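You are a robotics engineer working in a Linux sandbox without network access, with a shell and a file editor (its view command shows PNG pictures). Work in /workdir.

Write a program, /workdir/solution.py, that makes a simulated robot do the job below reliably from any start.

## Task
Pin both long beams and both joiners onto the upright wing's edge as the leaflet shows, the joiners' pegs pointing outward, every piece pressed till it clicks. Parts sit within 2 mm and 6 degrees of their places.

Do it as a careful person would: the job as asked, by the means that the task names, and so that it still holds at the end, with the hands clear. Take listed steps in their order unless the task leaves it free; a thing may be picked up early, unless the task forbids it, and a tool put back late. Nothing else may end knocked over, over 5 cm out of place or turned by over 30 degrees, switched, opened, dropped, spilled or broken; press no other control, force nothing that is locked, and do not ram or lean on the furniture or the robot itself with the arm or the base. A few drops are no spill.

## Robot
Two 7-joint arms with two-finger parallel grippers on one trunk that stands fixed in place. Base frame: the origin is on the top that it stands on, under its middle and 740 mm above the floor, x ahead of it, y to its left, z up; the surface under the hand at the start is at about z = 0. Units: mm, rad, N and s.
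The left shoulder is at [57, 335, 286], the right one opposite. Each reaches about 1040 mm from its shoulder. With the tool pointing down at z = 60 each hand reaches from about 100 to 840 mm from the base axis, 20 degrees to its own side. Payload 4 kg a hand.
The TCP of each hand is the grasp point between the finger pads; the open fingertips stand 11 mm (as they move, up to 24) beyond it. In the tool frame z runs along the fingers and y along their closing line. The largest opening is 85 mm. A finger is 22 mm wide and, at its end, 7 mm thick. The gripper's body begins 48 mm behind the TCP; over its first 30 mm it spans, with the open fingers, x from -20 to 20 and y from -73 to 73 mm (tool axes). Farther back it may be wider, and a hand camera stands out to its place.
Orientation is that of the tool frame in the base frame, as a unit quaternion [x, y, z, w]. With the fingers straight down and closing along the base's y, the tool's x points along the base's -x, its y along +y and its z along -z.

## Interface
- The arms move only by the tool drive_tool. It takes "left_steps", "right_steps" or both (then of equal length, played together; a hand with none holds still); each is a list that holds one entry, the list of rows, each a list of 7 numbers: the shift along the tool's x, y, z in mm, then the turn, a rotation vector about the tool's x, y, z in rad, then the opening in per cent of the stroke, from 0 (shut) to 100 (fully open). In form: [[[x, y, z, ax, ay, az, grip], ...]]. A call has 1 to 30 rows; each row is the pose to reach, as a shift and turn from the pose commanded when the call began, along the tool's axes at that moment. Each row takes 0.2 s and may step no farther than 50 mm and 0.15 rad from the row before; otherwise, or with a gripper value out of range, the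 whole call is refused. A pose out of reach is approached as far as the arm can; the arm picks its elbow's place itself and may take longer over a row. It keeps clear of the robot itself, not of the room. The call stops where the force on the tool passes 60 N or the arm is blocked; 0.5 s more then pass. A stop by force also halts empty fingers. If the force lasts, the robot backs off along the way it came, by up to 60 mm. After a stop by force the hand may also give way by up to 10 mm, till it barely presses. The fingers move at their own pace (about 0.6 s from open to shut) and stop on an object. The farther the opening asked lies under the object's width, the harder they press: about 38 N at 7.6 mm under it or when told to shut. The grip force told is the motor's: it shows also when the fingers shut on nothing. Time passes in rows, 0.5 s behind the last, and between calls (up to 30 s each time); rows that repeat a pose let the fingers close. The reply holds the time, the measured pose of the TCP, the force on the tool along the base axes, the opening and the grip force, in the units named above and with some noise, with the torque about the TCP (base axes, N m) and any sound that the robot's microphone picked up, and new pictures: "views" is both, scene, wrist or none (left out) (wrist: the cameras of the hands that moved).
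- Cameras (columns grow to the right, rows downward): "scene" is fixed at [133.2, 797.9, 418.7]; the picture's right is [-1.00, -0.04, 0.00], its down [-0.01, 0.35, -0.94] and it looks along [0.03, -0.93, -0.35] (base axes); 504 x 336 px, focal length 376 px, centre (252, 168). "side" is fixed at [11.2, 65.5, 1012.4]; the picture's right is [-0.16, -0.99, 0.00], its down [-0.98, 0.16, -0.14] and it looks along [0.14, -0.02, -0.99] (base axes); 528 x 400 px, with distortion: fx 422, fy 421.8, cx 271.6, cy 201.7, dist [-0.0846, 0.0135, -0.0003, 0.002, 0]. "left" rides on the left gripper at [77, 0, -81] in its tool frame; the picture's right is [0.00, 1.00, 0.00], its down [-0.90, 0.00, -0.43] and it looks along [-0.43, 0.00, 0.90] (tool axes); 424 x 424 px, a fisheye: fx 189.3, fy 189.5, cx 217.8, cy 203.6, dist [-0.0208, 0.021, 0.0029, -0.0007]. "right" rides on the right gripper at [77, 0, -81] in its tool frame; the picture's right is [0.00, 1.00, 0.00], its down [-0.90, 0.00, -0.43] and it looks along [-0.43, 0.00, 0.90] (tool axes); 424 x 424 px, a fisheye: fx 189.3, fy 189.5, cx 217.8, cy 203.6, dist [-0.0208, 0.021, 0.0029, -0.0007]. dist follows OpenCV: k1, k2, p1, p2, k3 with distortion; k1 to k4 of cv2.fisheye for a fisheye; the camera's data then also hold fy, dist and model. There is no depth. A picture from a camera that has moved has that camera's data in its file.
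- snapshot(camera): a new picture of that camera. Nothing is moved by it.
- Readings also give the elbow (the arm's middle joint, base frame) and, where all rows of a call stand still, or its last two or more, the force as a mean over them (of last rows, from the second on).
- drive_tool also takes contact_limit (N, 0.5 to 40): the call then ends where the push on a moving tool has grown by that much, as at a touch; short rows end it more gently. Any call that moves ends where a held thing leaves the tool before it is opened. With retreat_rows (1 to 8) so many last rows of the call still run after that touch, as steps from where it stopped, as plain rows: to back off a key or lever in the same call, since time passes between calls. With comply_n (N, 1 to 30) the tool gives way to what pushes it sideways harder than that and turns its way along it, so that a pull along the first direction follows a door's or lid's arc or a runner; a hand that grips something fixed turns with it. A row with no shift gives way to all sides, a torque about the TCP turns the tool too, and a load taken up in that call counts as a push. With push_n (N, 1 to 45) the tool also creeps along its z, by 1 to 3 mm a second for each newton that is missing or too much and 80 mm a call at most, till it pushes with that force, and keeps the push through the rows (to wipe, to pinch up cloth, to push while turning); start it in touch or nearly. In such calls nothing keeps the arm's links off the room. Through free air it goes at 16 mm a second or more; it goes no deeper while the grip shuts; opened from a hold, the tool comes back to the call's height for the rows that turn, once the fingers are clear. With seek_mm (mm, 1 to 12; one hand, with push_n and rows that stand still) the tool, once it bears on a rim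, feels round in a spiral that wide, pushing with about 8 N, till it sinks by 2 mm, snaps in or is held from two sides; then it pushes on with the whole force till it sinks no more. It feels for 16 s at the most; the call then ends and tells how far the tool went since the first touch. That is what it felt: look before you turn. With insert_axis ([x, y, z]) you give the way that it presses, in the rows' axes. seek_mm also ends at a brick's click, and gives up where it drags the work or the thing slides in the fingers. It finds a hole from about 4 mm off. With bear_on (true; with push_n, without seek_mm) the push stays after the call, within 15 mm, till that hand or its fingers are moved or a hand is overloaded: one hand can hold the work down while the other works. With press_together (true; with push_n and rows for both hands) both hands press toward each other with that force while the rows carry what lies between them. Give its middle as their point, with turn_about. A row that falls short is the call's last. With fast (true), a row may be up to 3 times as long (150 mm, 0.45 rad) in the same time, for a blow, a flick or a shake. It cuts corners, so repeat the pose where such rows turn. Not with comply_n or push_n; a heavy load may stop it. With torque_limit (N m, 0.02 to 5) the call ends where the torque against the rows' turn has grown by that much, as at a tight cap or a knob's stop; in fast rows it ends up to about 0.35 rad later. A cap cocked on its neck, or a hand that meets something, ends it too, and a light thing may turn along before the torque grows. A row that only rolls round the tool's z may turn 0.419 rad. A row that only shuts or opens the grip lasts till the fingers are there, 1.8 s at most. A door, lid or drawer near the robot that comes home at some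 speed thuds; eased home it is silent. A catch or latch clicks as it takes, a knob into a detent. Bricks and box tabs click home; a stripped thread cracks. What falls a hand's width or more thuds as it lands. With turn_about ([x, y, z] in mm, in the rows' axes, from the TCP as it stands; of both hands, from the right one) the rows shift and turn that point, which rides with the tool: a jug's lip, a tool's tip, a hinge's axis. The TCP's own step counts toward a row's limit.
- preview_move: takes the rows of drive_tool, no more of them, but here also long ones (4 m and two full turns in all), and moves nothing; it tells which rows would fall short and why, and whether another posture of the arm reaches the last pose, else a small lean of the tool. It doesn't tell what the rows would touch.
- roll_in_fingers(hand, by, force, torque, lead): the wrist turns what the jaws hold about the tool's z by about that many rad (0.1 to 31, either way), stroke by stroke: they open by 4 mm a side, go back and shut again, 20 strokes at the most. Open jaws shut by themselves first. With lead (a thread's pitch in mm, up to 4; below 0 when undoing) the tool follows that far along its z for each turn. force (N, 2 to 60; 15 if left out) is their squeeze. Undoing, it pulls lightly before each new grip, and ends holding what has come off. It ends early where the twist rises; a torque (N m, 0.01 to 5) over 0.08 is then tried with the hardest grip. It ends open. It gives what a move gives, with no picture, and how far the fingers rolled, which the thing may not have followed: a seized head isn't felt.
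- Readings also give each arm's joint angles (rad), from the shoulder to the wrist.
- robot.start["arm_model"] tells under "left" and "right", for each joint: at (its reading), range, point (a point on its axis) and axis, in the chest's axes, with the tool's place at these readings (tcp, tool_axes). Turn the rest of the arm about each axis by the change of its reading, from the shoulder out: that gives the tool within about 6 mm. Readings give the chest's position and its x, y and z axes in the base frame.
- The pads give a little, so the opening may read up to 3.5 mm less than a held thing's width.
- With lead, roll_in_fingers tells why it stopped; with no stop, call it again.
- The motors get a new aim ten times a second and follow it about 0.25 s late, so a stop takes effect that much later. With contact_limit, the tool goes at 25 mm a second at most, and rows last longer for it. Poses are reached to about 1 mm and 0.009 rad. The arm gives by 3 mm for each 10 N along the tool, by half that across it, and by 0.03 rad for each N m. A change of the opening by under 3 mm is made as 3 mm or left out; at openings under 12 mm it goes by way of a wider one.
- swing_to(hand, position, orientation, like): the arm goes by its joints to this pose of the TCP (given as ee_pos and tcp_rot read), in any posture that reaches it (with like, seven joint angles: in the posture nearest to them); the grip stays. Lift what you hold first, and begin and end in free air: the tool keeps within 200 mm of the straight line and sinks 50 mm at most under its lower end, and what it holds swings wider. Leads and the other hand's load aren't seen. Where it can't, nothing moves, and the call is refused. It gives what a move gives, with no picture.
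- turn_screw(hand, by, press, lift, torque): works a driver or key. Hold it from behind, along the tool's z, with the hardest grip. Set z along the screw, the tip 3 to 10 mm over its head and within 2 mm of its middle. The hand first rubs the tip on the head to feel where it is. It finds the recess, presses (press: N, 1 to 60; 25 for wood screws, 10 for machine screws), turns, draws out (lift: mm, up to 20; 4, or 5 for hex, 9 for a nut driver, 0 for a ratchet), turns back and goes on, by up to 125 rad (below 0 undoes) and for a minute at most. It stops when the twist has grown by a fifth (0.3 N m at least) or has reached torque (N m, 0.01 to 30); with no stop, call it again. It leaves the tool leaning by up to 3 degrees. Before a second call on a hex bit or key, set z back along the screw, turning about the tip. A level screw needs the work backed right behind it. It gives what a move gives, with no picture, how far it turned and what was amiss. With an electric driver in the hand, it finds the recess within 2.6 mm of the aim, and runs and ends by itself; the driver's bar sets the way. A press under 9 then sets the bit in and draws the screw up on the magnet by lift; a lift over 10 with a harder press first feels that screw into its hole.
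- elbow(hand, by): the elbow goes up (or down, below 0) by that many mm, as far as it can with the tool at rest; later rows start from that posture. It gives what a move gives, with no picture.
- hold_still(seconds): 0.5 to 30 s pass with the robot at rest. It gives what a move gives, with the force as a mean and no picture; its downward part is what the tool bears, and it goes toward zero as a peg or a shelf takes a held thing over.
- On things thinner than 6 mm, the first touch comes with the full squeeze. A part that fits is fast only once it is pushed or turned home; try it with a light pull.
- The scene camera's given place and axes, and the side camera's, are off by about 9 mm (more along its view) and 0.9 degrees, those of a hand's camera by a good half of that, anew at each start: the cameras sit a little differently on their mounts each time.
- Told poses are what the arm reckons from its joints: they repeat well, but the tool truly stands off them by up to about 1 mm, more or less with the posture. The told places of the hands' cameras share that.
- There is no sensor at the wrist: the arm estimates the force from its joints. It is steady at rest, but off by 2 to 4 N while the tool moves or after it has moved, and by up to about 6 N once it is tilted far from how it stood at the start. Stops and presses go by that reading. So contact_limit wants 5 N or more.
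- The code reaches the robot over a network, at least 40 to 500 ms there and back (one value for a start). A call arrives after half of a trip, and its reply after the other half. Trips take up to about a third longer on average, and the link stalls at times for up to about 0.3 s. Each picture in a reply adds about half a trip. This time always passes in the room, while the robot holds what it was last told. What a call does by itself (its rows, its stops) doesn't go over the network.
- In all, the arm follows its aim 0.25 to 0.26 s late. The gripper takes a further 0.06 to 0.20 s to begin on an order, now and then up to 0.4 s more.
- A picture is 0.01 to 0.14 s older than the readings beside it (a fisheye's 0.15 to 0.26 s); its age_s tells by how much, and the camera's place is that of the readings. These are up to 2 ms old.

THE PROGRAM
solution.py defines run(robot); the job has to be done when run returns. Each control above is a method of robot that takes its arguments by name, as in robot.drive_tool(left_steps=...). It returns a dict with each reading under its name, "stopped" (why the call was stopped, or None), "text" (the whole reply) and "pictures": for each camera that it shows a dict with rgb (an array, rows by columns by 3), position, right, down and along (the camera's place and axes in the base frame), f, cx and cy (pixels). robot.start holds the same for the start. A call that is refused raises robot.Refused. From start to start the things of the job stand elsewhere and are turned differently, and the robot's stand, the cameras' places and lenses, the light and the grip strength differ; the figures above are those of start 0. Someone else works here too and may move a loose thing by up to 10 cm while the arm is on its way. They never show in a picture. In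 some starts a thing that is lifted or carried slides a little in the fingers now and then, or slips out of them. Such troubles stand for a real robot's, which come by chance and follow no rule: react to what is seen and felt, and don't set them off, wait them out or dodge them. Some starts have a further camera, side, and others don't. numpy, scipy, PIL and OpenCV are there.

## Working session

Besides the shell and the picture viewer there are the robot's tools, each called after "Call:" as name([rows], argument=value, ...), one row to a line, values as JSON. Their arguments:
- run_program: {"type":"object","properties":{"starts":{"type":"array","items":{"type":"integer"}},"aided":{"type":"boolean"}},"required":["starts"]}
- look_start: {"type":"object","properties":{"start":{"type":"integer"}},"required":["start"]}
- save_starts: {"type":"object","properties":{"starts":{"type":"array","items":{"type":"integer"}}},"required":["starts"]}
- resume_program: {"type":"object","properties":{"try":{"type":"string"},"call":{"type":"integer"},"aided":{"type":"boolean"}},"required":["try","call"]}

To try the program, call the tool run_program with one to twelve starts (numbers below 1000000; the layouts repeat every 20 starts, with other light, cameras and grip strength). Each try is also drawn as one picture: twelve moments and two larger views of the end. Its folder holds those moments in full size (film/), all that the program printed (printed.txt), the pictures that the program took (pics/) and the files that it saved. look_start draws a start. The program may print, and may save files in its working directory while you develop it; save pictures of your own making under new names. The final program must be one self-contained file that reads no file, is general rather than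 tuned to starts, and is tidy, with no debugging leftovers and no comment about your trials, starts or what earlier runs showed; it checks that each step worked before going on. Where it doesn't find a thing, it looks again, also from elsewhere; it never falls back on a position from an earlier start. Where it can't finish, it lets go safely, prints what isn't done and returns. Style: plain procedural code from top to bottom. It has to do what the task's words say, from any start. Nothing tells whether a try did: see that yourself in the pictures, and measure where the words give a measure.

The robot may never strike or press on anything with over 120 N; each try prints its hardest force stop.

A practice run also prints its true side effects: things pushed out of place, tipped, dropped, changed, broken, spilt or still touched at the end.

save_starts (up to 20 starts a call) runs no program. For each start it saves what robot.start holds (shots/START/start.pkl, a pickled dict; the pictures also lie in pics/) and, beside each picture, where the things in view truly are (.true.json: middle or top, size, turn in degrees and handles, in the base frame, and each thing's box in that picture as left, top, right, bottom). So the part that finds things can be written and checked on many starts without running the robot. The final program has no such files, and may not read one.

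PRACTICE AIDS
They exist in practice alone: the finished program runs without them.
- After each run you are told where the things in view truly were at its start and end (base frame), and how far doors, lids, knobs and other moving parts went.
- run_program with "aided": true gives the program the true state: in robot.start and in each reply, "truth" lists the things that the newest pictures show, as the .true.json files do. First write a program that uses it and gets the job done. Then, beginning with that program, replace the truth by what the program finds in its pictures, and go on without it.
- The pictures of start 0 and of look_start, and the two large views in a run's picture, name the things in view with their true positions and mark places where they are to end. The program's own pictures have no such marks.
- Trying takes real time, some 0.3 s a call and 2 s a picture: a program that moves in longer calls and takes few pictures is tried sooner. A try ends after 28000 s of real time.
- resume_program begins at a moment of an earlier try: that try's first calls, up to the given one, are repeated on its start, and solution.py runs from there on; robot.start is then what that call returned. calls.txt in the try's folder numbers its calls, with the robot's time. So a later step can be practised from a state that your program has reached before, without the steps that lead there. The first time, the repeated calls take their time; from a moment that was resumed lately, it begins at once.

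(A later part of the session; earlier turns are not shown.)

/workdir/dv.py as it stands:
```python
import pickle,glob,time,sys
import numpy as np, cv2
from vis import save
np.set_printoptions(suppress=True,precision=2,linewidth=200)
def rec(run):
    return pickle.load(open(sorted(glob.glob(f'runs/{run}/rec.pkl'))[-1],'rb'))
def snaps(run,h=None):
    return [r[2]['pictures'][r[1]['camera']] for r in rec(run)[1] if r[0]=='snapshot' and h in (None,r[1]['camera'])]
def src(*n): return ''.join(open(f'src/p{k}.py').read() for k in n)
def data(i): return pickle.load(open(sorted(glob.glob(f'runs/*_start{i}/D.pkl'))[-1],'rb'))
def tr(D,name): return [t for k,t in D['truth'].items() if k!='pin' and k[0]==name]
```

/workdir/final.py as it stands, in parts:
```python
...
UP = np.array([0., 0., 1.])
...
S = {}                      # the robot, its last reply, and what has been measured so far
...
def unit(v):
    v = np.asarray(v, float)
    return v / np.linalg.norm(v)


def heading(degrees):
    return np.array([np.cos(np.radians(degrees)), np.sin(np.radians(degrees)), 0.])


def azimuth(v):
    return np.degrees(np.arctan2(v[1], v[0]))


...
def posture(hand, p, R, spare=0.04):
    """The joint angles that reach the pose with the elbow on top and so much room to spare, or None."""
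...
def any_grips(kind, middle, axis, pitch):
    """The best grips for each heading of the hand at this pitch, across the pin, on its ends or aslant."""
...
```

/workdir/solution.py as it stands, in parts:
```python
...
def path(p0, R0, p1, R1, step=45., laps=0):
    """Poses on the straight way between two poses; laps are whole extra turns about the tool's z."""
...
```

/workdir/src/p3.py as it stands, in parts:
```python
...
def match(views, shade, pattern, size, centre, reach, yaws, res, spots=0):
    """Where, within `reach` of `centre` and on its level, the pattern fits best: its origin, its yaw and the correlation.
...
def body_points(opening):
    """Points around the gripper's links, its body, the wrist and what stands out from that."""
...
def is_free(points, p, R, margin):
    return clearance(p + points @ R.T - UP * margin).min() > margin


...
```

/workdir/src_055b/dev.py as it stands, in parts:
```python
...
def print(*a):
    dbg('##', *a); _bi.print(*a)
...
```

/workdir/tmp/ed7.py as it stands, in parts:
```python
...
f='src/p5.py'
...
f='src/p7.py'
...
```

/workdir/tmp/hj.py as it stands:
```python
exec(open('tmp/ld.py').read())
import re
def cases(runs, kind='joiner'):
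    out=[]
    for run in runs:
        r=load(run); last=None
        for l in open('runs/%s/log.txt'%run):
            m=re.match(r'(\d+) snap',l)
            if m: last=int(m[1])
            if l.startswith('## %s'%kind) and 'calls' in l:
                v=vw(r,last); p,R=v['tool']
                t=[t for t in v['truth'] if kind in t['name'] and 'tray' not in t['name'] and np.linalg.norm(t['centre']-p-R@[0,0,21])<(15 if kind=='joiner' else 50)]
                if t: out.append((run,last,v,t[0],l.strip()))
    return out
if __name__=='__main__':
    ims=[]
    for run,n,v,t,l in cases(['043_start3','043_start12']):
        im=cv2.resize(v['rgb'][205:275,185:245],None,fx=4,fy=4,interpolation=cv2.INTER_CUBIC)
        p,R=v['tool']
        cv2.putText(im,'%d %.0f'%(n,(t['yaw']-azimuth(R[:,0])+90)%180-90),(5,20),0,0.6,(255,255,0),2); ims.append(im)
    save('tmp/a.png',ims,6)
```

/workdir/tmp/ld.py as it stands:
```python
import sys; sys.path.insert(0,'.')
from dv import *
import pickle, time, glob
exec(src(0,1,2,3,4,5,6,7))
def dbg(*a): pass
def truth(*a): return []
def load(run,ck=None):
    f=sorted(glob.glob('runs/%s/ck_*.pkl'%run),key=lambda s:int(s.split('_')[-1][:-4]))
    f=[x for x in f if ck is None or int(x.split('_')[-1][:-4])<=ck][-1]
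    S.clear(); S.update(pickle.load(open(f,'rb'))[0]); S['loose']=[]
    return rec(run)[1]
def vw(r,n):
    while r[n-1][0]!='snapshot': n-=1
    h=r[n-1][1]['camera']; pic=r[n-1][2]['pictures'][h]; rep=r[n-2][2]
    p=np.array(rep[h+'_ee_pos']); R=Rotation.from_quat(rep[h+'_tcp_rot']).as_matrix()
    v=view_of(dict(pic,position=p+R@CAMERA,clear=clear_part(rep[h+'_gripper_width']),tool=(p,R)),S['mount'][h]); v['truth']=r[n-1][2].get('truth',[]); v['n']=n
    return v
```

View /workdir/tmp/m.png

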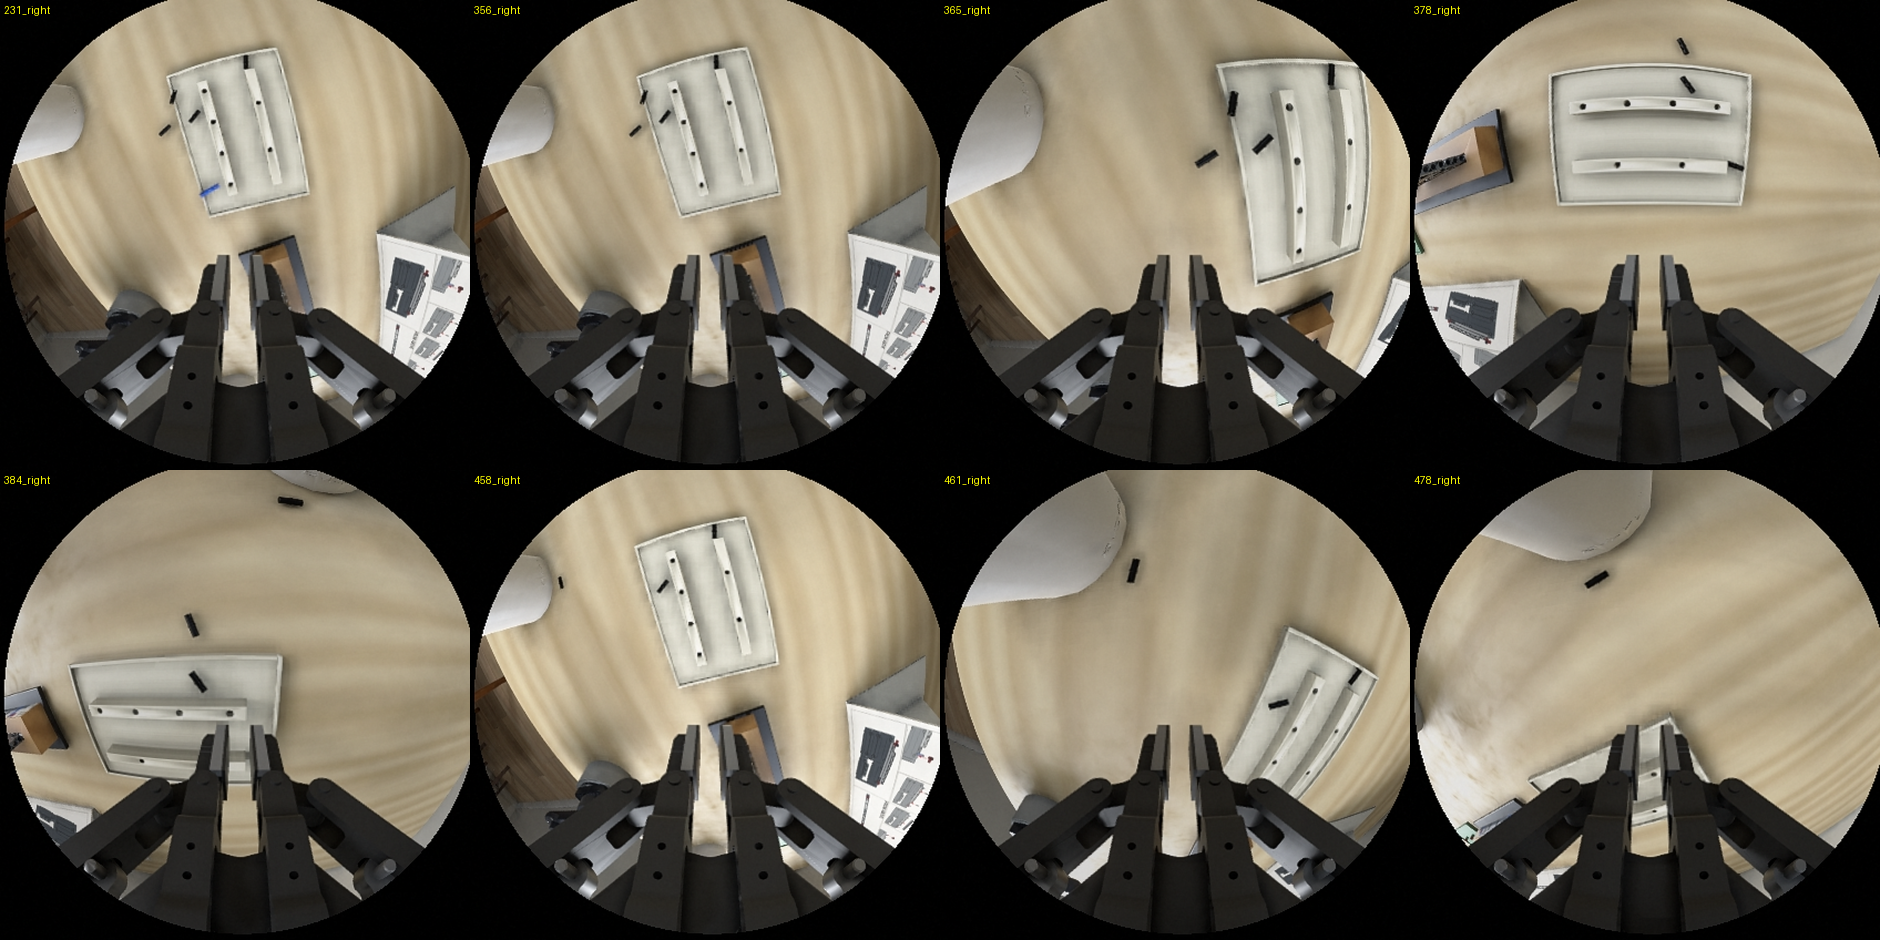

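```bash
cd /workdir && cat src/p1.py | sed -n 1,260p | grep -v "^$" | head -230; grep -l "itself\|own body\|the robot" runs/05[234]*/log.txt | head; grep -h "stopped\|short" runs/05[234]*/log.txt | grep -v "contact_limit\|held thing\|^pin\|short pin\|'short'" | cut -c1-330 | head -20
```

```text
# ---------------------------------------------------------------- geometry and arm model
def unit(v):
    v = np.asarray(v, float)
    return v / np.linalg.norm(v)
def heading(degrees):
    return np.array([np.cos(np.radians(degrees)), np.sin(np.radians(degrees)), 0.])
def azimuth(v):
    return np.degrees(np.arctan2(v[1], v[0]))
def turn(w):
    return cv2.Rodrigues(np.asarray(w, float))[0]
def rotvec(R):
    return Rotation.from_matrix(R).as_rotvec()
def frame(z, x):
    z = unit(z)
    x = unit(x - z * (np.asarray(x) @ z))
    return np.column_stack([x, np.cross(z, x), z])
def facing(side, pitch=0., roll=0.):
    """The tool pointing down, its camera toward the azimuth `side`. A positive pitch raises the camera."""
    return frame(-UP, heading(side)) @ turn([0, np.radians(pitch), 0]) @ turn([np.radians(roll), 0, 0])
def arm_model(start, hand):
    m = start['arm_model'][hand]
    C, c = np.array(start['chest axes']).T, np.array(start['chest position'])
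    return dict(at=np.array(m['at']), limit=np.array(m['range']), point=np.array(m['point']) @ C.T + c,
                axis=np.array([unit(C @ a) for a in m['axis']]), tcp=C @ m['tcp'] + c,
                R=Rotation.from_matrix(C @ np.array(m['tool_axes']).T).as_matrix())
def forward(hand, q):
    """The tool's pose at these joint angles, and each joint's point and axis."""
    arm = S['arm'][hand]
    R, t, points, axes = np.eye(3), np.zeros(3), [], []
    for point, axis, angle in zip(arm['point'], arm['axis'], q - arm['at']):
        points.append(R @ point + t)
        axes.append(R @ axis)
        R = R @ turn(axis * angle)
        t = points[-1] - R @ point
    return R @ arm['tcp'] + t, R @ arm['R'], np.array(points), np.array(axes)
def inverse(hand, p, R, q, free=(0, 1, 2, 3, 4, 5, 6), rounds=15):
    """The joint angles nearest to q that reach the pose, or None."""
    q, free = np.array(q, float), list(free)
    for _ in range(rounds):
        P, Q, points, axes = forward(hand, q)
        e = np.r_[(p - P) / 300, cv2.Rodrigues(R @ Q.T)[0].ravel()]
        if e @ e < 1e-6:
            return q
        J = np.vstack([np.cross(axes, P - points).T / 300, axes.T])[:, free]
        step = J.T @ np.linalg.solve(J @ J.T + (1e-4 + 0.02 * e @ e) * np.eye(6), e)
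        q[free] += step * min(1, 0.6 / np.abs(step).max())
    return None
def room(hand, q):
    """How far the joints are from their stops, and the wrist from lying straight."""
    limit = S['arm'][hand]['limit']
    return min((q - limit[:, 0]).min(), (limit[:, 1] - q).min(), abs(q[5]) - 0.3)
def posture(hand, p, R, spare=0.04):
    """The joint angles that reach the pose with the elbow on top and so much room to spare, or None."""
    shoulder = S['arm'][hand]['point'][1]
    wrist = p - 309 * R[:, 2] - shoulder
    if not 250 < np.linalg.norm(wrist) < 722:
        return None
    side = np.sign(shoulder[1])
    q = np.array([side * -np.arctan2(wrist[1], wrist[0]), 0.5, 0, 1.5, 0, 1.1, 0])
    T = forward(hand, q)[1].T @ R
    q[6] = np.arctan2(T[1, 0], T[0, 0]) * np.sign(S['arm'][hand]['axis'][6] @ S['arm'][hand]['R'][:, 2])
    q = inverse(hand, p, R, q, free=(0, 1, 3, 4, 5, 6), rounds=30)
    if q is None:
        return None
    q = (q + np.pi) % (2 * np.pi) - np.pi
    return q if room(hand, q) > spare and q[5] > 0 else None
# ---------------------------------------------------------------- moving
def pose(hand):
    reply = S['reply']
    return np.array(reply[hand + '_ee_pos'], float), Rotation.from_quat(reply[hand + '_tcp_rot']).as_matrix()
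def joints(hand):
    return np.array(S['reply'][hand + '_joint angles'], float)
def width(hand):
    return S['reply'][hand + '_gripper_width']
def holds(hand):
    return S['grip'][hand] == 0 and width(hand) > 1.2
def force(hand):
    return np.array(S['reply'][hand + '_wrist_force'], float)
def note(reply):
    """Keeps the robot's newest reply, and counts the clicks that it heard."""
    S['reply'] = reply
    S['clicks'] += sum(line.count('snap') for line in reply['text'].split('\n') if line.startswith('heard'))
    if 'left the tool' in (reply['stopped'] or ''):
        S['aim'] = {hand: pose(hand) for hand in HANDS}
        raise Trouble('a part has slipped from the fingers')
def begin(robot):
    S.clear()
    S.update(robot=robot, reply=robot.start, arm={h: arm_model(robot.start, h) for h in HANDS})
    S['aim'] = {h: pose(h) for h in HANDS}
    S['grip'] = {h: min(100., width(h) / 0.85) for h in HANDS}
    S['mount'] = {h: np.zeros(6) for h in HANDS}
    S['load'] = {h: NO_LOAD for h in HANDS}
    S.update(eye={}, place={}, loose=[], seen=[], clicks=0, bumps=0, tips=0, upturned=False, flip=0, slid=np.zeros(3), attempt=0, done=[])
def path(p0, R0, p1, R1, step=45., laps=0):
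    """Poses on the straight way between two poses; laps are whole extra turns about the tool's z."""
    lean = np.cross(R0[:, 2], R1[:, 2])
    lean *= np.arctan2(np.linalg.norm(lean), R0[:, 2] @ R1[:, 2]) / (np.linalg.norm(lean) + 1e-12)
    T = (turn(lean) @ R0).T @ R1
    twist = np.arctan2(T[1, 0], T[0, 0]) + 2 * np.pi * laps
    n = int(np.ceil(max(1, np.linalg.norm(p1 - p0) / step, np.hypot(np.linalg.norm(lean), twist) / 0.135)))
    return [(p0 + (p1 - p0) * t, turn(lean * t) @ R0 @ turn(UP * twist * t)) for t in np.arange(1, n + 1) / n]
def drive(hand, poses, opening=None, rest=1, **options):
    """Plays these poses with the fingers set to `opening` mm. Tells whether nothing stopped the hand."""
    if opening is not None:
        S['grip'][hand] = min(100., opening / 0.85)
    if opening:
        S['load'][hand] = NO_LOAD
    poses = poses + poses[-1:] * rest
    while poses:
        count = len(poses) if len(poses) <= 22 else 18
        part, poses = poses[:count], poses[count:]
        p0, R0 = S['aim'][hand]
        rows = [np.r_[R0.T @ (p - p0), rotvec(R0.T @ R), S['grip'][hand]].tolist() for p, R in part]
        note(S['robot'].drive_tool(**{hand + '_steps': [rows]}, **options))
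        S['aim'][hand] = part[-1]
        S['bumps'] += any(word in (S['reply']['stopped'] or '') for word in ('passed its limit', 'blocked'))
        if S['bumps'] > 2:
            S['aim'][hand], S['bumps'] = pose(hand), 0
            raise Trouble('the %s arm keeps meeting something' % hand)
        if S['reply']['stopped'] or 'short' in S['reply']['text']:
            S['aim'][hand] = pose(hand)
            return False
    return True
def retake_aim(hand):
    """In free air the tool stands where it was sent: corrects the reckoning of the commanded pose."""
    (p0, R0), (p, R) = S['aim'][hand], pose(hand)
    share = 1. if np.linalg.norm(p - p0) > 1.5 else 0.25
    S['aim'][hand] = p0 + share * (p - p0), turn(share * rotvec(R @ R0.T)) @ R0
def move(hand, p=None, R=None, opening=None, step=45., rest=1, **options):
    """A straight move."""
    p0, R0 = S['aim'][hand]
    p, R = p0 if p is None else np.asarray(p, float), R0 if R is None else R
    return drive(hand, path(p0, R0, p, R, step), opening, rest, **options)
def shift(hand, by, **options):
    return move(hand, S['aim'][hand][0] + by, **options)
def set_fingers(hand, opening):
    return move(hand, opening=opening, rest=3)
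def swing(hand, q, splits=2):
    """Goes to these joint angles, in parts if the robot finds no way at once."""
    p, R = forward(hand, q)[:2]
    try:
        note(S['robot'].swing_to(hand=hand, position=p.tolist(), like=q.tolist(),
                                 orientation=Rotation.from_matrix(R).as_quat().tolist()))
    except S['robot'].Refused:
        half = (joints(hand) + q) / 2
        return splits > 0 and forward(hand, half)[0][0] < WALL - 40 and swing(hand, half, splits - 1) and swing(hand, q, splits - 1)
    S['aim'][hand] = pose(hand)
    return not S['reply']['stopped']
def least_room(hand, poses):
    """The least room that the joints, and the elbow over the table, keep while the tool follows these poses."""
    q, least = joints(hand), np.inf
    for p, R in poses:
        q = inverse(hand, p, R, q)
        if q is None:
            return -9.
        least = min(least, room(hand, q), (forward(hand, q)[2][3, 2] - 300) / 500)
    return least
def way(hand, p0, R0, p, R, then=()):
    """A straight move with the wrist turning the way that its joint allows: the room that it leaves, and its poses."""
    ways = []
    for laps in (0, 1, -1):
        poses = path(p0, R0, p, R, 35., laps)
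        ways.append((least_room(hand, [*poses, *then]) - 0.001 * abs(laps), poses))
        if ways[-1][0] > 0.08:
            break
    return max(ways, key=lambda way: way[0])
def travel(hand, p, R, opening=None, poses=None):
    """Goes straight through free air. Tells whether it arrived."""
    for attempt in range(3):
        arrived = drive(hand, poses if poses and not attempt else way(hand, *S['aim'][hand], p, R)[1], opening)
        here, there = pose(hand)
        if np.linalg.norm(force(hand)) > 13 and np.linalg.norm(here - S['aim'][hand][0]) > 1.5:
            move(hand, here + 8 * unit(force(hand)))        # it leans on something: backs off
            retake_aim(hand)
            break
        retake_aim(hand)
        if np.linalg.norm(here - p) < 1.5 and np.linalg.norm(rotvec(there @ R.T)) < 0.02:
            return True
        if S['reply']['stopped']:
            break
        if not arrived:
            level_elbow(hand)
    return False
def level_elbow(hand):
    """Brings an elbow that has drifted aside back on top, with the tool at rest."""
    q = posture(hand, *S['aim'][hand])
    drop = 0. if q is None else forward(hand, q)[2][3, 2] - forward(hand, joints(hand))[2][3, 2]
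    if drop > 30:
        dbg('elbow', round(drop), joints(hand).round(1))
        note(S['robot'].elbow(hand=hand, by=float(drop)))
        retake_aim(hand)
runs/052_start405/log.txt
runs/052_start406/log.txt
runs/052_start408/log.txt
runs/052_start417/log.txt
399 drR 755 8 [180.3, 285.3, 225.5] F [1.3, -0.8, 0.1] w 6.4 q [1.2, 0.9, -0.4, 0.8, 0.3, 1.5, -0.3]  right hand out of reach, approached as far as the arm can: row 4 (row 4: the arm would meet the other arm; short by 31.0 mm and 0.0 rad)
400 drR 757 5 [181.1, 286.3, 355.9] F [0.3, 0.8, 0.4] w 6.4 q   right hand out of reach, approached as far as the arm can: row 4 (row 4: joint 6 at its end (1 is at the shoulder); short by 4.0 mm and 0.0 
1229 drL 2339 5 [434.4, 314.8, 105.3] F [-1.7, -1.2, -0.8] w 21.6 q   left hand out of reach, approached as far as the arm can: row 2 (row 2: joint 6, 7 at its end (1 is at the shoulder); short by 35.0 mm and 0
1230 drL 2340 2 [434.3, 314.9, 107.4] F [0.1, -2.3, -1.2] w 21.6 q   left hand out of reach, approached as far as the arm can: row 1 (row 1: joint 6, 7 at its end (1 is at the shoulder); short by 13.0 mm and 0
1377 drL 2628 18 [410.0, 248.6, 144.5] F [1.7, -2.3, -0.9] w 16.0 q [-1.0, 0.5, -0.9, 2.5, -2.2, 0.2, 2.2]  left hand out of reach, approached as far as the arm can: row 16 (row 16: joint 4 at its end (1 is at the shoulder); short by 6.0 mm and 0.0
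1378 drL 2631 9 [414.5, 260.2, 134.8] F [0.0, -2.4, -1.2] w 16.0 q [-1.1, 0.7, -1.0, 2.5, -2.8, 0.2, 3.0]  left hand out of reach, approached as far as the arm can: row 2 (row 2: joint 4, 7 at its end (1 is at the shoulder); short by 15.0 mm and 0
1379 drL 2632 8 [419.3, 270.1, 124.7] F [-1.4, -0.8, -2.2] w 16.0 q [-1.1, 0.7, -1.0, 2.5, -2.6, 0.2, 3.1]  left hand out of reach, approached as far as the arm can: row 2 (row 2: joint 4, 7 at its end (1 is at the shoulder); short by 14.0 mm and 0
1380 drL 2633 18 [421.5, 271.7, 124.3] F [-0.8, -2.3, -0.9] w 16.0 q [-1.1, 0.7, -1.0, 2.5, -2.8, 0.2, 3.1]  left hand out of reach, approached as far as the arm can: row 2 (row 2: joint 4, 7 at its end (1 is at the shoulder); short by 2.0 mm and 0.
1381 drL 2634 18 [423.9, 272.7, 123.3] F [-0.9, -1.4, 0.2] w 16.0 q [-1.1, 0.7, -1.0, 2.5, -2.9, 0.2, 3.0]  left hand out of reach, approached as far as the arm can: row 2 (row 2: joint 4, 7 at its end (1 is at the shoulder); short by 3.0 mm and 0.
1382 drL 2635 18 [425.6, 274.7, 123.5] F [1.6, -1.8, -1.3] w 16.0 q [-1.1, 0.7, -1.0, 2.5, -3.0, 0.2, 3.0]  left hand out of reach, approached as far as the arm can: row 2 (row 2: joint 4, 5, 7 at its end (1 is at the shoulder); short by 3.0 mm and
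581 drL 1067 5 [172.5, -284.8, 48.1] F [0.6, -0.3, -0.8] w 14.8 q   left hand out of reach, approached as far as the arm can: row 4 (row 4: the arm would meet the robot's body; short by 4.0 mm and 0.017 rad)
582 drL 1068 2 [172.9, -284.6, 47.6] F [0.5, -0.6, -0.4] w 14.8 q   left hand out of reach, approached as far as the arm can: row 1 (row 1: the arm would meet the robot's body; short by 3.0 mm and 0.017 rad)
583 drL 1069 2 [172.9, -284.6, 47.6] F [0.6, -0.6, -0.4] w 14.8 q   left hand out of reach, approached as far as the arm can: row 1 (row 1: the arm would meet the robot's body; short by 3.0 mm and 0.017 rad)
119 drR 234 2 [232.3, 274.7, 357.8] F [-0.3, 0.1, -0.4] w 14.0 q   right hand out of reach, approached as far as the arm can: row 1 (row 1: joint 6 at its end (1 is at the shoulder); short by 4.0 mm and 0.0 
120 drR 235 2 [232.3, 274.7, 357.4] F [-0.3, 0.2, -0.4] w 14.0 q   right hand out of reach, approached as far as the arm can: row 1 (row 1: joint 6 at its end (1 is at the shoulder); short by 3.0 mm and 0.0 
252 drR 482 8 [233.3, 276.6, 354.3] F [0.4, -0.4, -0.5] w 14.0 q [1.3, 1.0, 0.2, 0.1, -0.2, 2.0, -0.2]  right hand out of reach, approached as far as the arm can: row 7 (row 7: joint 6 at its end (1 is at the shoulder); short by 3.0 mm and 0.01
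253 drR 483 2 [233.0, 276.5, 355.4] F [0.0, -0.6, -0.9] w 14.0 q   right hand out of reach, approached as far as the arm can: row 1 (row 1: joint 6 at its end (1 is at the shoulder); short by 5.0 mm and 0.01
254 drR 484 2 [232.8, 276.5, 355.2] F [0.1, -0.6, -0.8] w 14.0 q   right hand out of reach, approached as far as the arm can: row 1 (row 1: joint 6 at its end (1 is at the shoulder); short by 4.0 mm and 0.01
351 drR 674 8 [232.9, 277.3, 354.4] F [0.4, -0.1, 0.4] w 14.0 q [1.3, 1.0, 0.5, 0.1, -0.5, 2.1, -0.1]  right hand out of reach, approached as far as the arm can: row 7 (row 7: joint 6 at its end (1 is at the shoulder); short by 4.0 mm and 0.01
352 drR 675 2 [233.0, 276.8, 355.1] F [0.2, -0.1, 0.1] w 14.0 q   right hand out of reach, approached as far as the arm can: row 1 (row 1: joint 6 at its end (1 is at the shoulder); short by 4.0 mm and 0.01
```

```bash
cd /workdir && cat > tmp/c3.py <<'E'
exec(open('tmp/ld.py').read())
load('052_start413')
S['place']={'leaflet': (np.array([422.,-201,6]),-85.),'wing':(np.array([249.,-57.25,102]),-90.25),'pin tray':(np.array([269.,191,19]),-97.)}
S['loose']=[]
for kind,mid,ax in (('short',np.array([117,302.6,2.8]),unit(np.array([0.09,0.97,0]))),('long',np.array([91,383,2.8]),heading(60))):
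  print(kind)
  for pitch in (0,10,-10,20,-20,40,-40,55,-55):
    G=sorted(any_grips(kind,mid,ax,pitch),key=lambda g:g[0])
    n=[0]*4; ex=None
    for risk,p,R,op in G:
        if risk>1.5: continue
        n[0]+=1
        if not is_free(body_points(op),p,R,6): continue
        n[1]+=1
        if not all(posture('right',p+UP*z,R) is not None for z in (0,50)): continue
        n[2]+=1; r=np.hypot(p[0]-57,p[1]-335)
        if ex is None or r>ex[0]: ex=(round(float(r)),round(float(risk),2),round(float(azimuth(R[:,0]))),round(float(op)))
        n[3]+=r>88
    print('  ',pitch,'low risk/body free/posture/keep-off',n,ex)
E
time python tmp/c3.py; sed -n 360,385p runs/057_start1013/calls.txt | tr '\n' ';'
```

```text
short
   0 low risk/body free/posture/keep-off [54, 0, 0, 0] None
   10 low risk/body free/posture/keep-off [33, 0, 0, 0] None
   -10 low risk/body free/posture/keep-off [33, 0, 0, 0] None
   20 low risk/body free/posture/keep-off [18, 0, 0, 0] None
   -20 low risk/body free/posture/keep-off [18, 0, 0, 0] None
   40 low risk/body free/posture/keep-off [11, 0, 0, 0] None
   -40 low risk/body free/posture/keep-off [11, 4, 4, np.int64(0)] (78, 0.94, -7, 23)
   55 low risk/body free/posture/keep-off [14, 9, 6, np.int64(0)] (82, 0.4, 165, 20)
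   -55 low risk/body free/posture/keep-off [14, 0, 0, 0] None
long
   0 low risk/body free/posture/keep-off [12, 0, 0, 0] None
   10 low risk/body free/posture/keep-off [0, 0, 0, 0] None
   -10 low risk/body free/posture/keep-off [0, 0, 0, 0] None
   20 low risk/body free/posture/keep-off [0, 0, 0, 0] None
   -20 low risk/body free/posture/keep-off [0, 0, 0, 0] None
   40 low risk/body free/posture/keep-off [0, 0, 0, 0] None
   -40 low risk/body free/posture/keep-off [0, 0, 0, 0] None
   55 low risk/body free/posture/keep-off [0, 0, 0, 0] None
   -55 low risk/body free/posture/keep-off [0, 0, 0, 0] None
360 665.0 s drive_tool;361 666.0 s drive_tool;362 667.7 s drive_tool;363 670.6 s drive_tool;364 672.2 s drive_tool;365 673.5 s drive_tool;366 674.5 s drive_tool;367 676.1 s hold_still;368 676.3 s snapshot;369 677.4 s drive_tool;370 679.0 s hold_still;371 679.1 s snapshot;372 680.4 s drive_tool;373 683.3 s drive_tool;374 684.3 s drive_tool;375 690.9 s swing_to;376 695.1 s drive_tool;377 699.5 s drive_tool;378 701.2 s drive_tool;379 702.8 s hold_still;380 703.0 s snapshot;381 705.1 s elbow;382 706.2 s drive_tool;383 707.6 s drive_tool;384 708.6 s drive_tool;385 710.3 s hold_still;
real	0m12.312s
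user	0m11.296s
sys	0m0.507s
```

```bash
cd /workdir && ls -t ex*.py | head -5; grep -l preview ex2*.py; grep -h "would meet the robot\|would meet the other" runs/0[45]*/log.txt | python -c "
import sys,re,numpy as np
seen=set()
for l in sys.stdin:
    m=re.match(r'\d+ dr(\w) \d+ \d+ \[([^\]]*)\]',l)
    if not m: continue
    p=np.array(m[2].split(','),float); k=(m[1],*(p//15))
    if k in seen or p[2]>70: continue
    seen.add(k); print(m[1],p,'r',[round(float(np.hypot(p[0]-x,p[1]-y))) for x,y in ((57,335),(57,-335),(0,0))],l[l.index('would meet'):][:70].strip())
"; cat tmp/hj3.py | head -30; grep -n "COLUMNS\|radius" tmp/ed1[0-3].py | cut -c1-220 | head
```

```text
ex26.py
ex25.py
ex24.py
ex23.py
ex22.py
ex20.py
R [170.8 224.5  56.7] r [159, 571, 282] would meet the robot's body; short by 5.0 mm and 0.0 rad)
R [143.3 304.5  48.5] r [92, 645, 337] would meet the robot's body; short by 15.0 mm and 0.0 rad)
R [136.9 296.5  48.3] r [89, 637, 327] would meet the robot's body; short by 14.0 mm and 0.0 rad)
R [126.2 283.2  48.5] r [86, 622, 310] would meet the robot's body; short by 15.0 mm and 0.0 rad)
R [133.6 291.6  46. ] r [88, 631, 321] would meet the robot's body; short by 11.0 mm and 0.0 rad)
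R [127.4 286.4  65.1] r [86, 625, 313] would meet the robot's body; short by 0.0 mm and 0.122 rad)
R [178.8 234.1  54.8] r [158, 582, 295] would meet the robot's body; short by 13.0 mm and 0.122 rad
R [135.9 295.8  61. ] r [88, 636, 326] would meet the robot's body; short by 23.0 mm and 0.0 rad)
R [143.  305.2  64.7] r [91, 646, 337] would meet the robot's body; short by 0.0 mm and 0.052 rad)
R [126.5 287.6  44.1] r [84, 626, 314] would meet the robot's body; short by 0.0 mm and 0.122 rad)
R [200.2 266.6  54.3] r [159, 618, 333] would meet the robot's body; short by 10.0 mm and 0.0 rad)
R [142.1 319.4  46.5] r [87, 660, 350] would meet the robot's body; short by 12.0 mm and 0.0 rad)
R [138.3 324.3  41.4] r [82, 664, 353] would meet the robot's body; short by 4.0 mm and 0.0 rad)
R [213.3 327.6  53.6] r [156, 681, 391] would meet the robot's body; short by 5.0 mm and 0.052 rad)
R [212.6 314.6  55.1] r [157, 668, 380] would meet the robot's body; short by 1.0 mm and 0.105 rad)
R [141.5 331.   44.1] r [85, 671, 360] would meet the robot's body; short by 7.0 mm and 0.0 rad)
R [214.9 353.4  54.5] r [159, 706, 414] would meet the robot's body; short by 16.0 mm and 0.0 rad)
L [ 172.5 -284.8   48.1] r [630, 126, 333] would meet the robot's body; short by 4.0 mm and 0.017 rad)
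R [214.9 313.9  68.1] r [159, 668, 380] would meet the robot's body; short by 34.0 mm and 0.087 rad
R [162.7 265.2  63.5] r [127, 609, 311] would meet the robot's body; short by 18.0 mm and 0.07 rad)
R [164.7 270.9  62.4] r [125, 615, 317] would meet the robot's body; short by 11.0 mm and 0.052 rad
R [164.7 268.7  59.8] r [126, 613, 315] would meet the robot's body; short by 26.0 mm and 0.0 rad)
__name__='x'; exec(open('tmp/hj.py').read())
C=cases(['043_start0','043_start2','043_start3','043_start12'])
ims=[]
for run,n,v,t,l in C[::2]:
    p,R=v['tool']; A=part_axes(t['yaw'],0)
    sgn=np.sign(A[:,0]@R[:,0]); 
    ty=azimuth(np.r_[(R.T@part_axes(t['yaw'],11*(t['tilt']>4))[:,0])[:2]*[sgn,-sgn],0])
    Ax=R*[sgn,-sgn,-1]
    w=seen_from(dict(v,clear=np.ones((424,424),bool)),p+R@[0,0,TIP-2.5],Ax)
    rgb,P,_=level_picture([w],np.array([6,0,0.]),(16,8),0.1)
    a=rgb.astype(np.uint8); b=np.dstack([np.clip(-greenness(rgb)*300,0,255)]*3).astype(np.uint8)
    im=np.hstack([a,b]); im[::4,80]=(0,255,0); im[::4,241]=(0,255,0)
    cv2.putText(im,'%d %.0f %d'%(n,ty,sgn),(5,20),0,0.6,(255,255,0),2); ims.append(im)
save('tmp/a.png',ims,5)
tmp/ed10.py:2:rep('src/p3.py','COLUMNS = [(57, 335, 55), (57, -335, 55), (0, 0, 50)]','COLUMNS = [(57, 335, 50), (57, -335, 50), (0, 0, 50)]')
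tmp/ed12.py:5:    return (all(np.hypot(p[0] - x, p[1] - y) > radius + 38 for x, y, radius in COLUMNS) and is_free(body_points(opening), p, R, 6)
```

```bash
cd /workdir && python - <<'E'
import json,glob,os,numpy as np
for s in range(1012,1024):
    fs=sorted(glob.glob('runs/057_start%d/pics/*t.json'%s),key=lambda f:int(os.path.basename(f).split('_')[0]))
    P=[(f.endswith('left.json'),np.array(json.load(open(f))['position'])) for f in fs]
    hand=sum(1 for (l,p),(m,q) in zip(P,P[1:]) if not l and not m and np.linalg.norm(p-q)<0.6 and np.linalg.norm(p-[318,192,176])<14)
    close=sum(1 for (l,p),(m,q) in zip(P[20:],P[21:]) if l and m and 120<p[2]<150 and abs(p[2]-q[2])<3 and 40<np.linalg.norm(p-q)<48)
    print(s,'pins shown to the camera after hand-over (6 needed):',hand,' close measurements of beams/joiners (4 needed):',close)
E
echo ---; grep -nE "dbg|truth|open\(|pickle|imwrite|\bck\(|TODO|trial|start [0-9]" solution.py; echo "print calls:"; grep -n "print(" solution.py; grep -n "^import\|^from\|^class" solution.py; grep -n "#" solution.py | grep -v -- "-----" | cut -c1-170 | sed 's/  */ /g'; python -m py_compile solution.py && cmp solution.py runs/057_start1023/solution.py && echo ok
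```

```text
1012 pins shown to the camera after hand-over (6 needed): 6  close measurements of beams/joiners (4 needed): 9
1013 pins shown to the camera after hand-over (6 needed): 5  close measurements of beams/joiners (4 needed): 10
1014 pins shown to the camera after hand-over (6 needed): 6  close measurements of beams/joiners (4 needed): 4
1015 pins shown to the camera after hand-over (6 needed): 0  close measurements of beams/joiners (4 needed): 4
1016 pins shown to the camera after hand-over (6 needed): 7  close measurements of beams/joiners (4 needed): 4
1017 pins shown to the camera after hand-over (6 needed): 6  close measurements of beams/joiners (4 needed): 0
1018 pins shown to the camera after hand-over (6 needed): 6  close measurements of beams/joiners (4 needed): 4
1019 pins shown to the camera after hand-over (6 needed): 7  close measurements of beams/joiners (4 needed): 4
1020 pins shown to the camera after hand-over (6 needed): 6  close measurements of beams/joiners (4 needed): 4
1021 pins shown to the camera after hand-over (6 needed): 9  close measurements of beams/joiners (4 needed): 6
1022 pins shown to the camera after hand-over (6 needed): 6  close measurements of beams/joiners (4 needed): 4
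1023 pins shown to the camera after hand-over (6 needed): 6  close measurements of beams/joiners (4 needed): 4
---
print calls:
916:def footprint(kind, middle, axis):
925:            and -4.5 < lowest < ground(footprint(kind, middle, axis)).max() + 7)
956:    gap = clearance(footprint(kind, middle, axis)).min()
1096:    under, fingers, yaw = footprint(kind, middle, axis), finger_points(0, 0), grain(middle)
1732:        print('All ten pieces have clicked home.')
1734:        print('Stopped, since %s. Not done: %s.' % (trouble, ', '.join(piece[0] for piece in LEAFLET[len(S['done']):])))
1741:        print('The hands are not clear, since %s.' % trouble)
6:from itertools import islice, product
8:import cv2
9:import numpy as np
10:from scipy.optimize import least_squares
11:from scipy.spatial.transform import Rotation
12:from scipy.special import expit
25:class Trouble(Exception):
15:TIP = 24.3 # the nearly shut fingertips stand this far beyond the TCP
16:WALL = 670. # the hands stay on this side of it, in x
18:PARK = np.array([-0.8, 0.1, 0., 1.6, 0., 1.44, 0.]) # joint angles of an arm that waits
19:READY = np.array([0.7, 0.2, 0., 1.6, 0., 1.34, 0.]) # and of one that is about to work
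22:S = {} # the robot, its last reply, and what has been measured so far
259: move(hand, here + 8 * unit(force(hand))) # it leans on something: backs off
283:CAMERA = np.array([77., 0., -81.5]) # a hand's camera in its tool frame
416:PITCH = 8. # from hole to hole, and the height of a beam or joiner
569:BLOCKS = { # each block: its middle along and across the thing, half its length and breadth, its top
573:TRAYS = { # the shade that shows each, its pattern, the size and the level of that
575:COLUMNS = [(57, 335, 50), (57, -335, 50), (0, 0, 50)] # the robot's own: x, y, radius
674: else: # turns the hand where there is more room, and comes in from there
753:STANDS_OUT = {'long': 11., 'short': 6.} # of the right hand's fingers
755:STANCES = ((5., False), (12., False), (12., True), (22., False), (22., True), (41., False)) # its height; on end or not
989: gap = (closing - np.clip(landing - closing, 0, 1.2)).min(1) # a finger that closes toward a wall needs more room
991: deeper = 5 * (abs(R[2, 0]) - R[2, 2] - 1) # a leaning finger sinks by its rounded corner
1079: set_fingers(hand, LENGTH[kind] - 3.5) # a grip on the ends, past a wall that must not be pinched
1104: shaded = min(clearance(under[6] + 110 * UP) + 30, 70) - np.minimum(clearance(track + 110 * UP), 70) # by tall things
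1261: if S['attempt'] in (1, 2): # a pin that lies against the holder's dark foot hardly shows
1327:LEVELS = [(z, 0) for z in (20., 12.5, 8., 16., 46.)] # the height of its top on its ribs, in its tray, on the table, on the holder
1329:LOOKS = { # holes up, on its side, holes up in a shadow, peg up: the shade, the pattern, its size, its depth, the least score
1410: if S['upturned']: # it clicks only one way up, so it is rolled on like one that lies on its side
1412: return middle + 0.6 * UP, part_axes(turned, 10), stance # off its cradle it leans on its peg
1418: rolled = kind == 'joiner' and stance != 'up' # that one is held near the fingers' rear corners,
1419: ends = rolled and stance == 'side' # and this one by its ends, if possible always the same way round
1587: clicks, inside = S['clicks'], p[2] + (7.3 if pin else 6.4) # a first touch lower than this is not on the rim
1599: ease_off(2.5) # the pin has slid back between the fingers: takes it higher up
1675:LEAFLET = [ # each piece: its name, its kind, its hole counted from the wing's left end, the beams under it
ok
```

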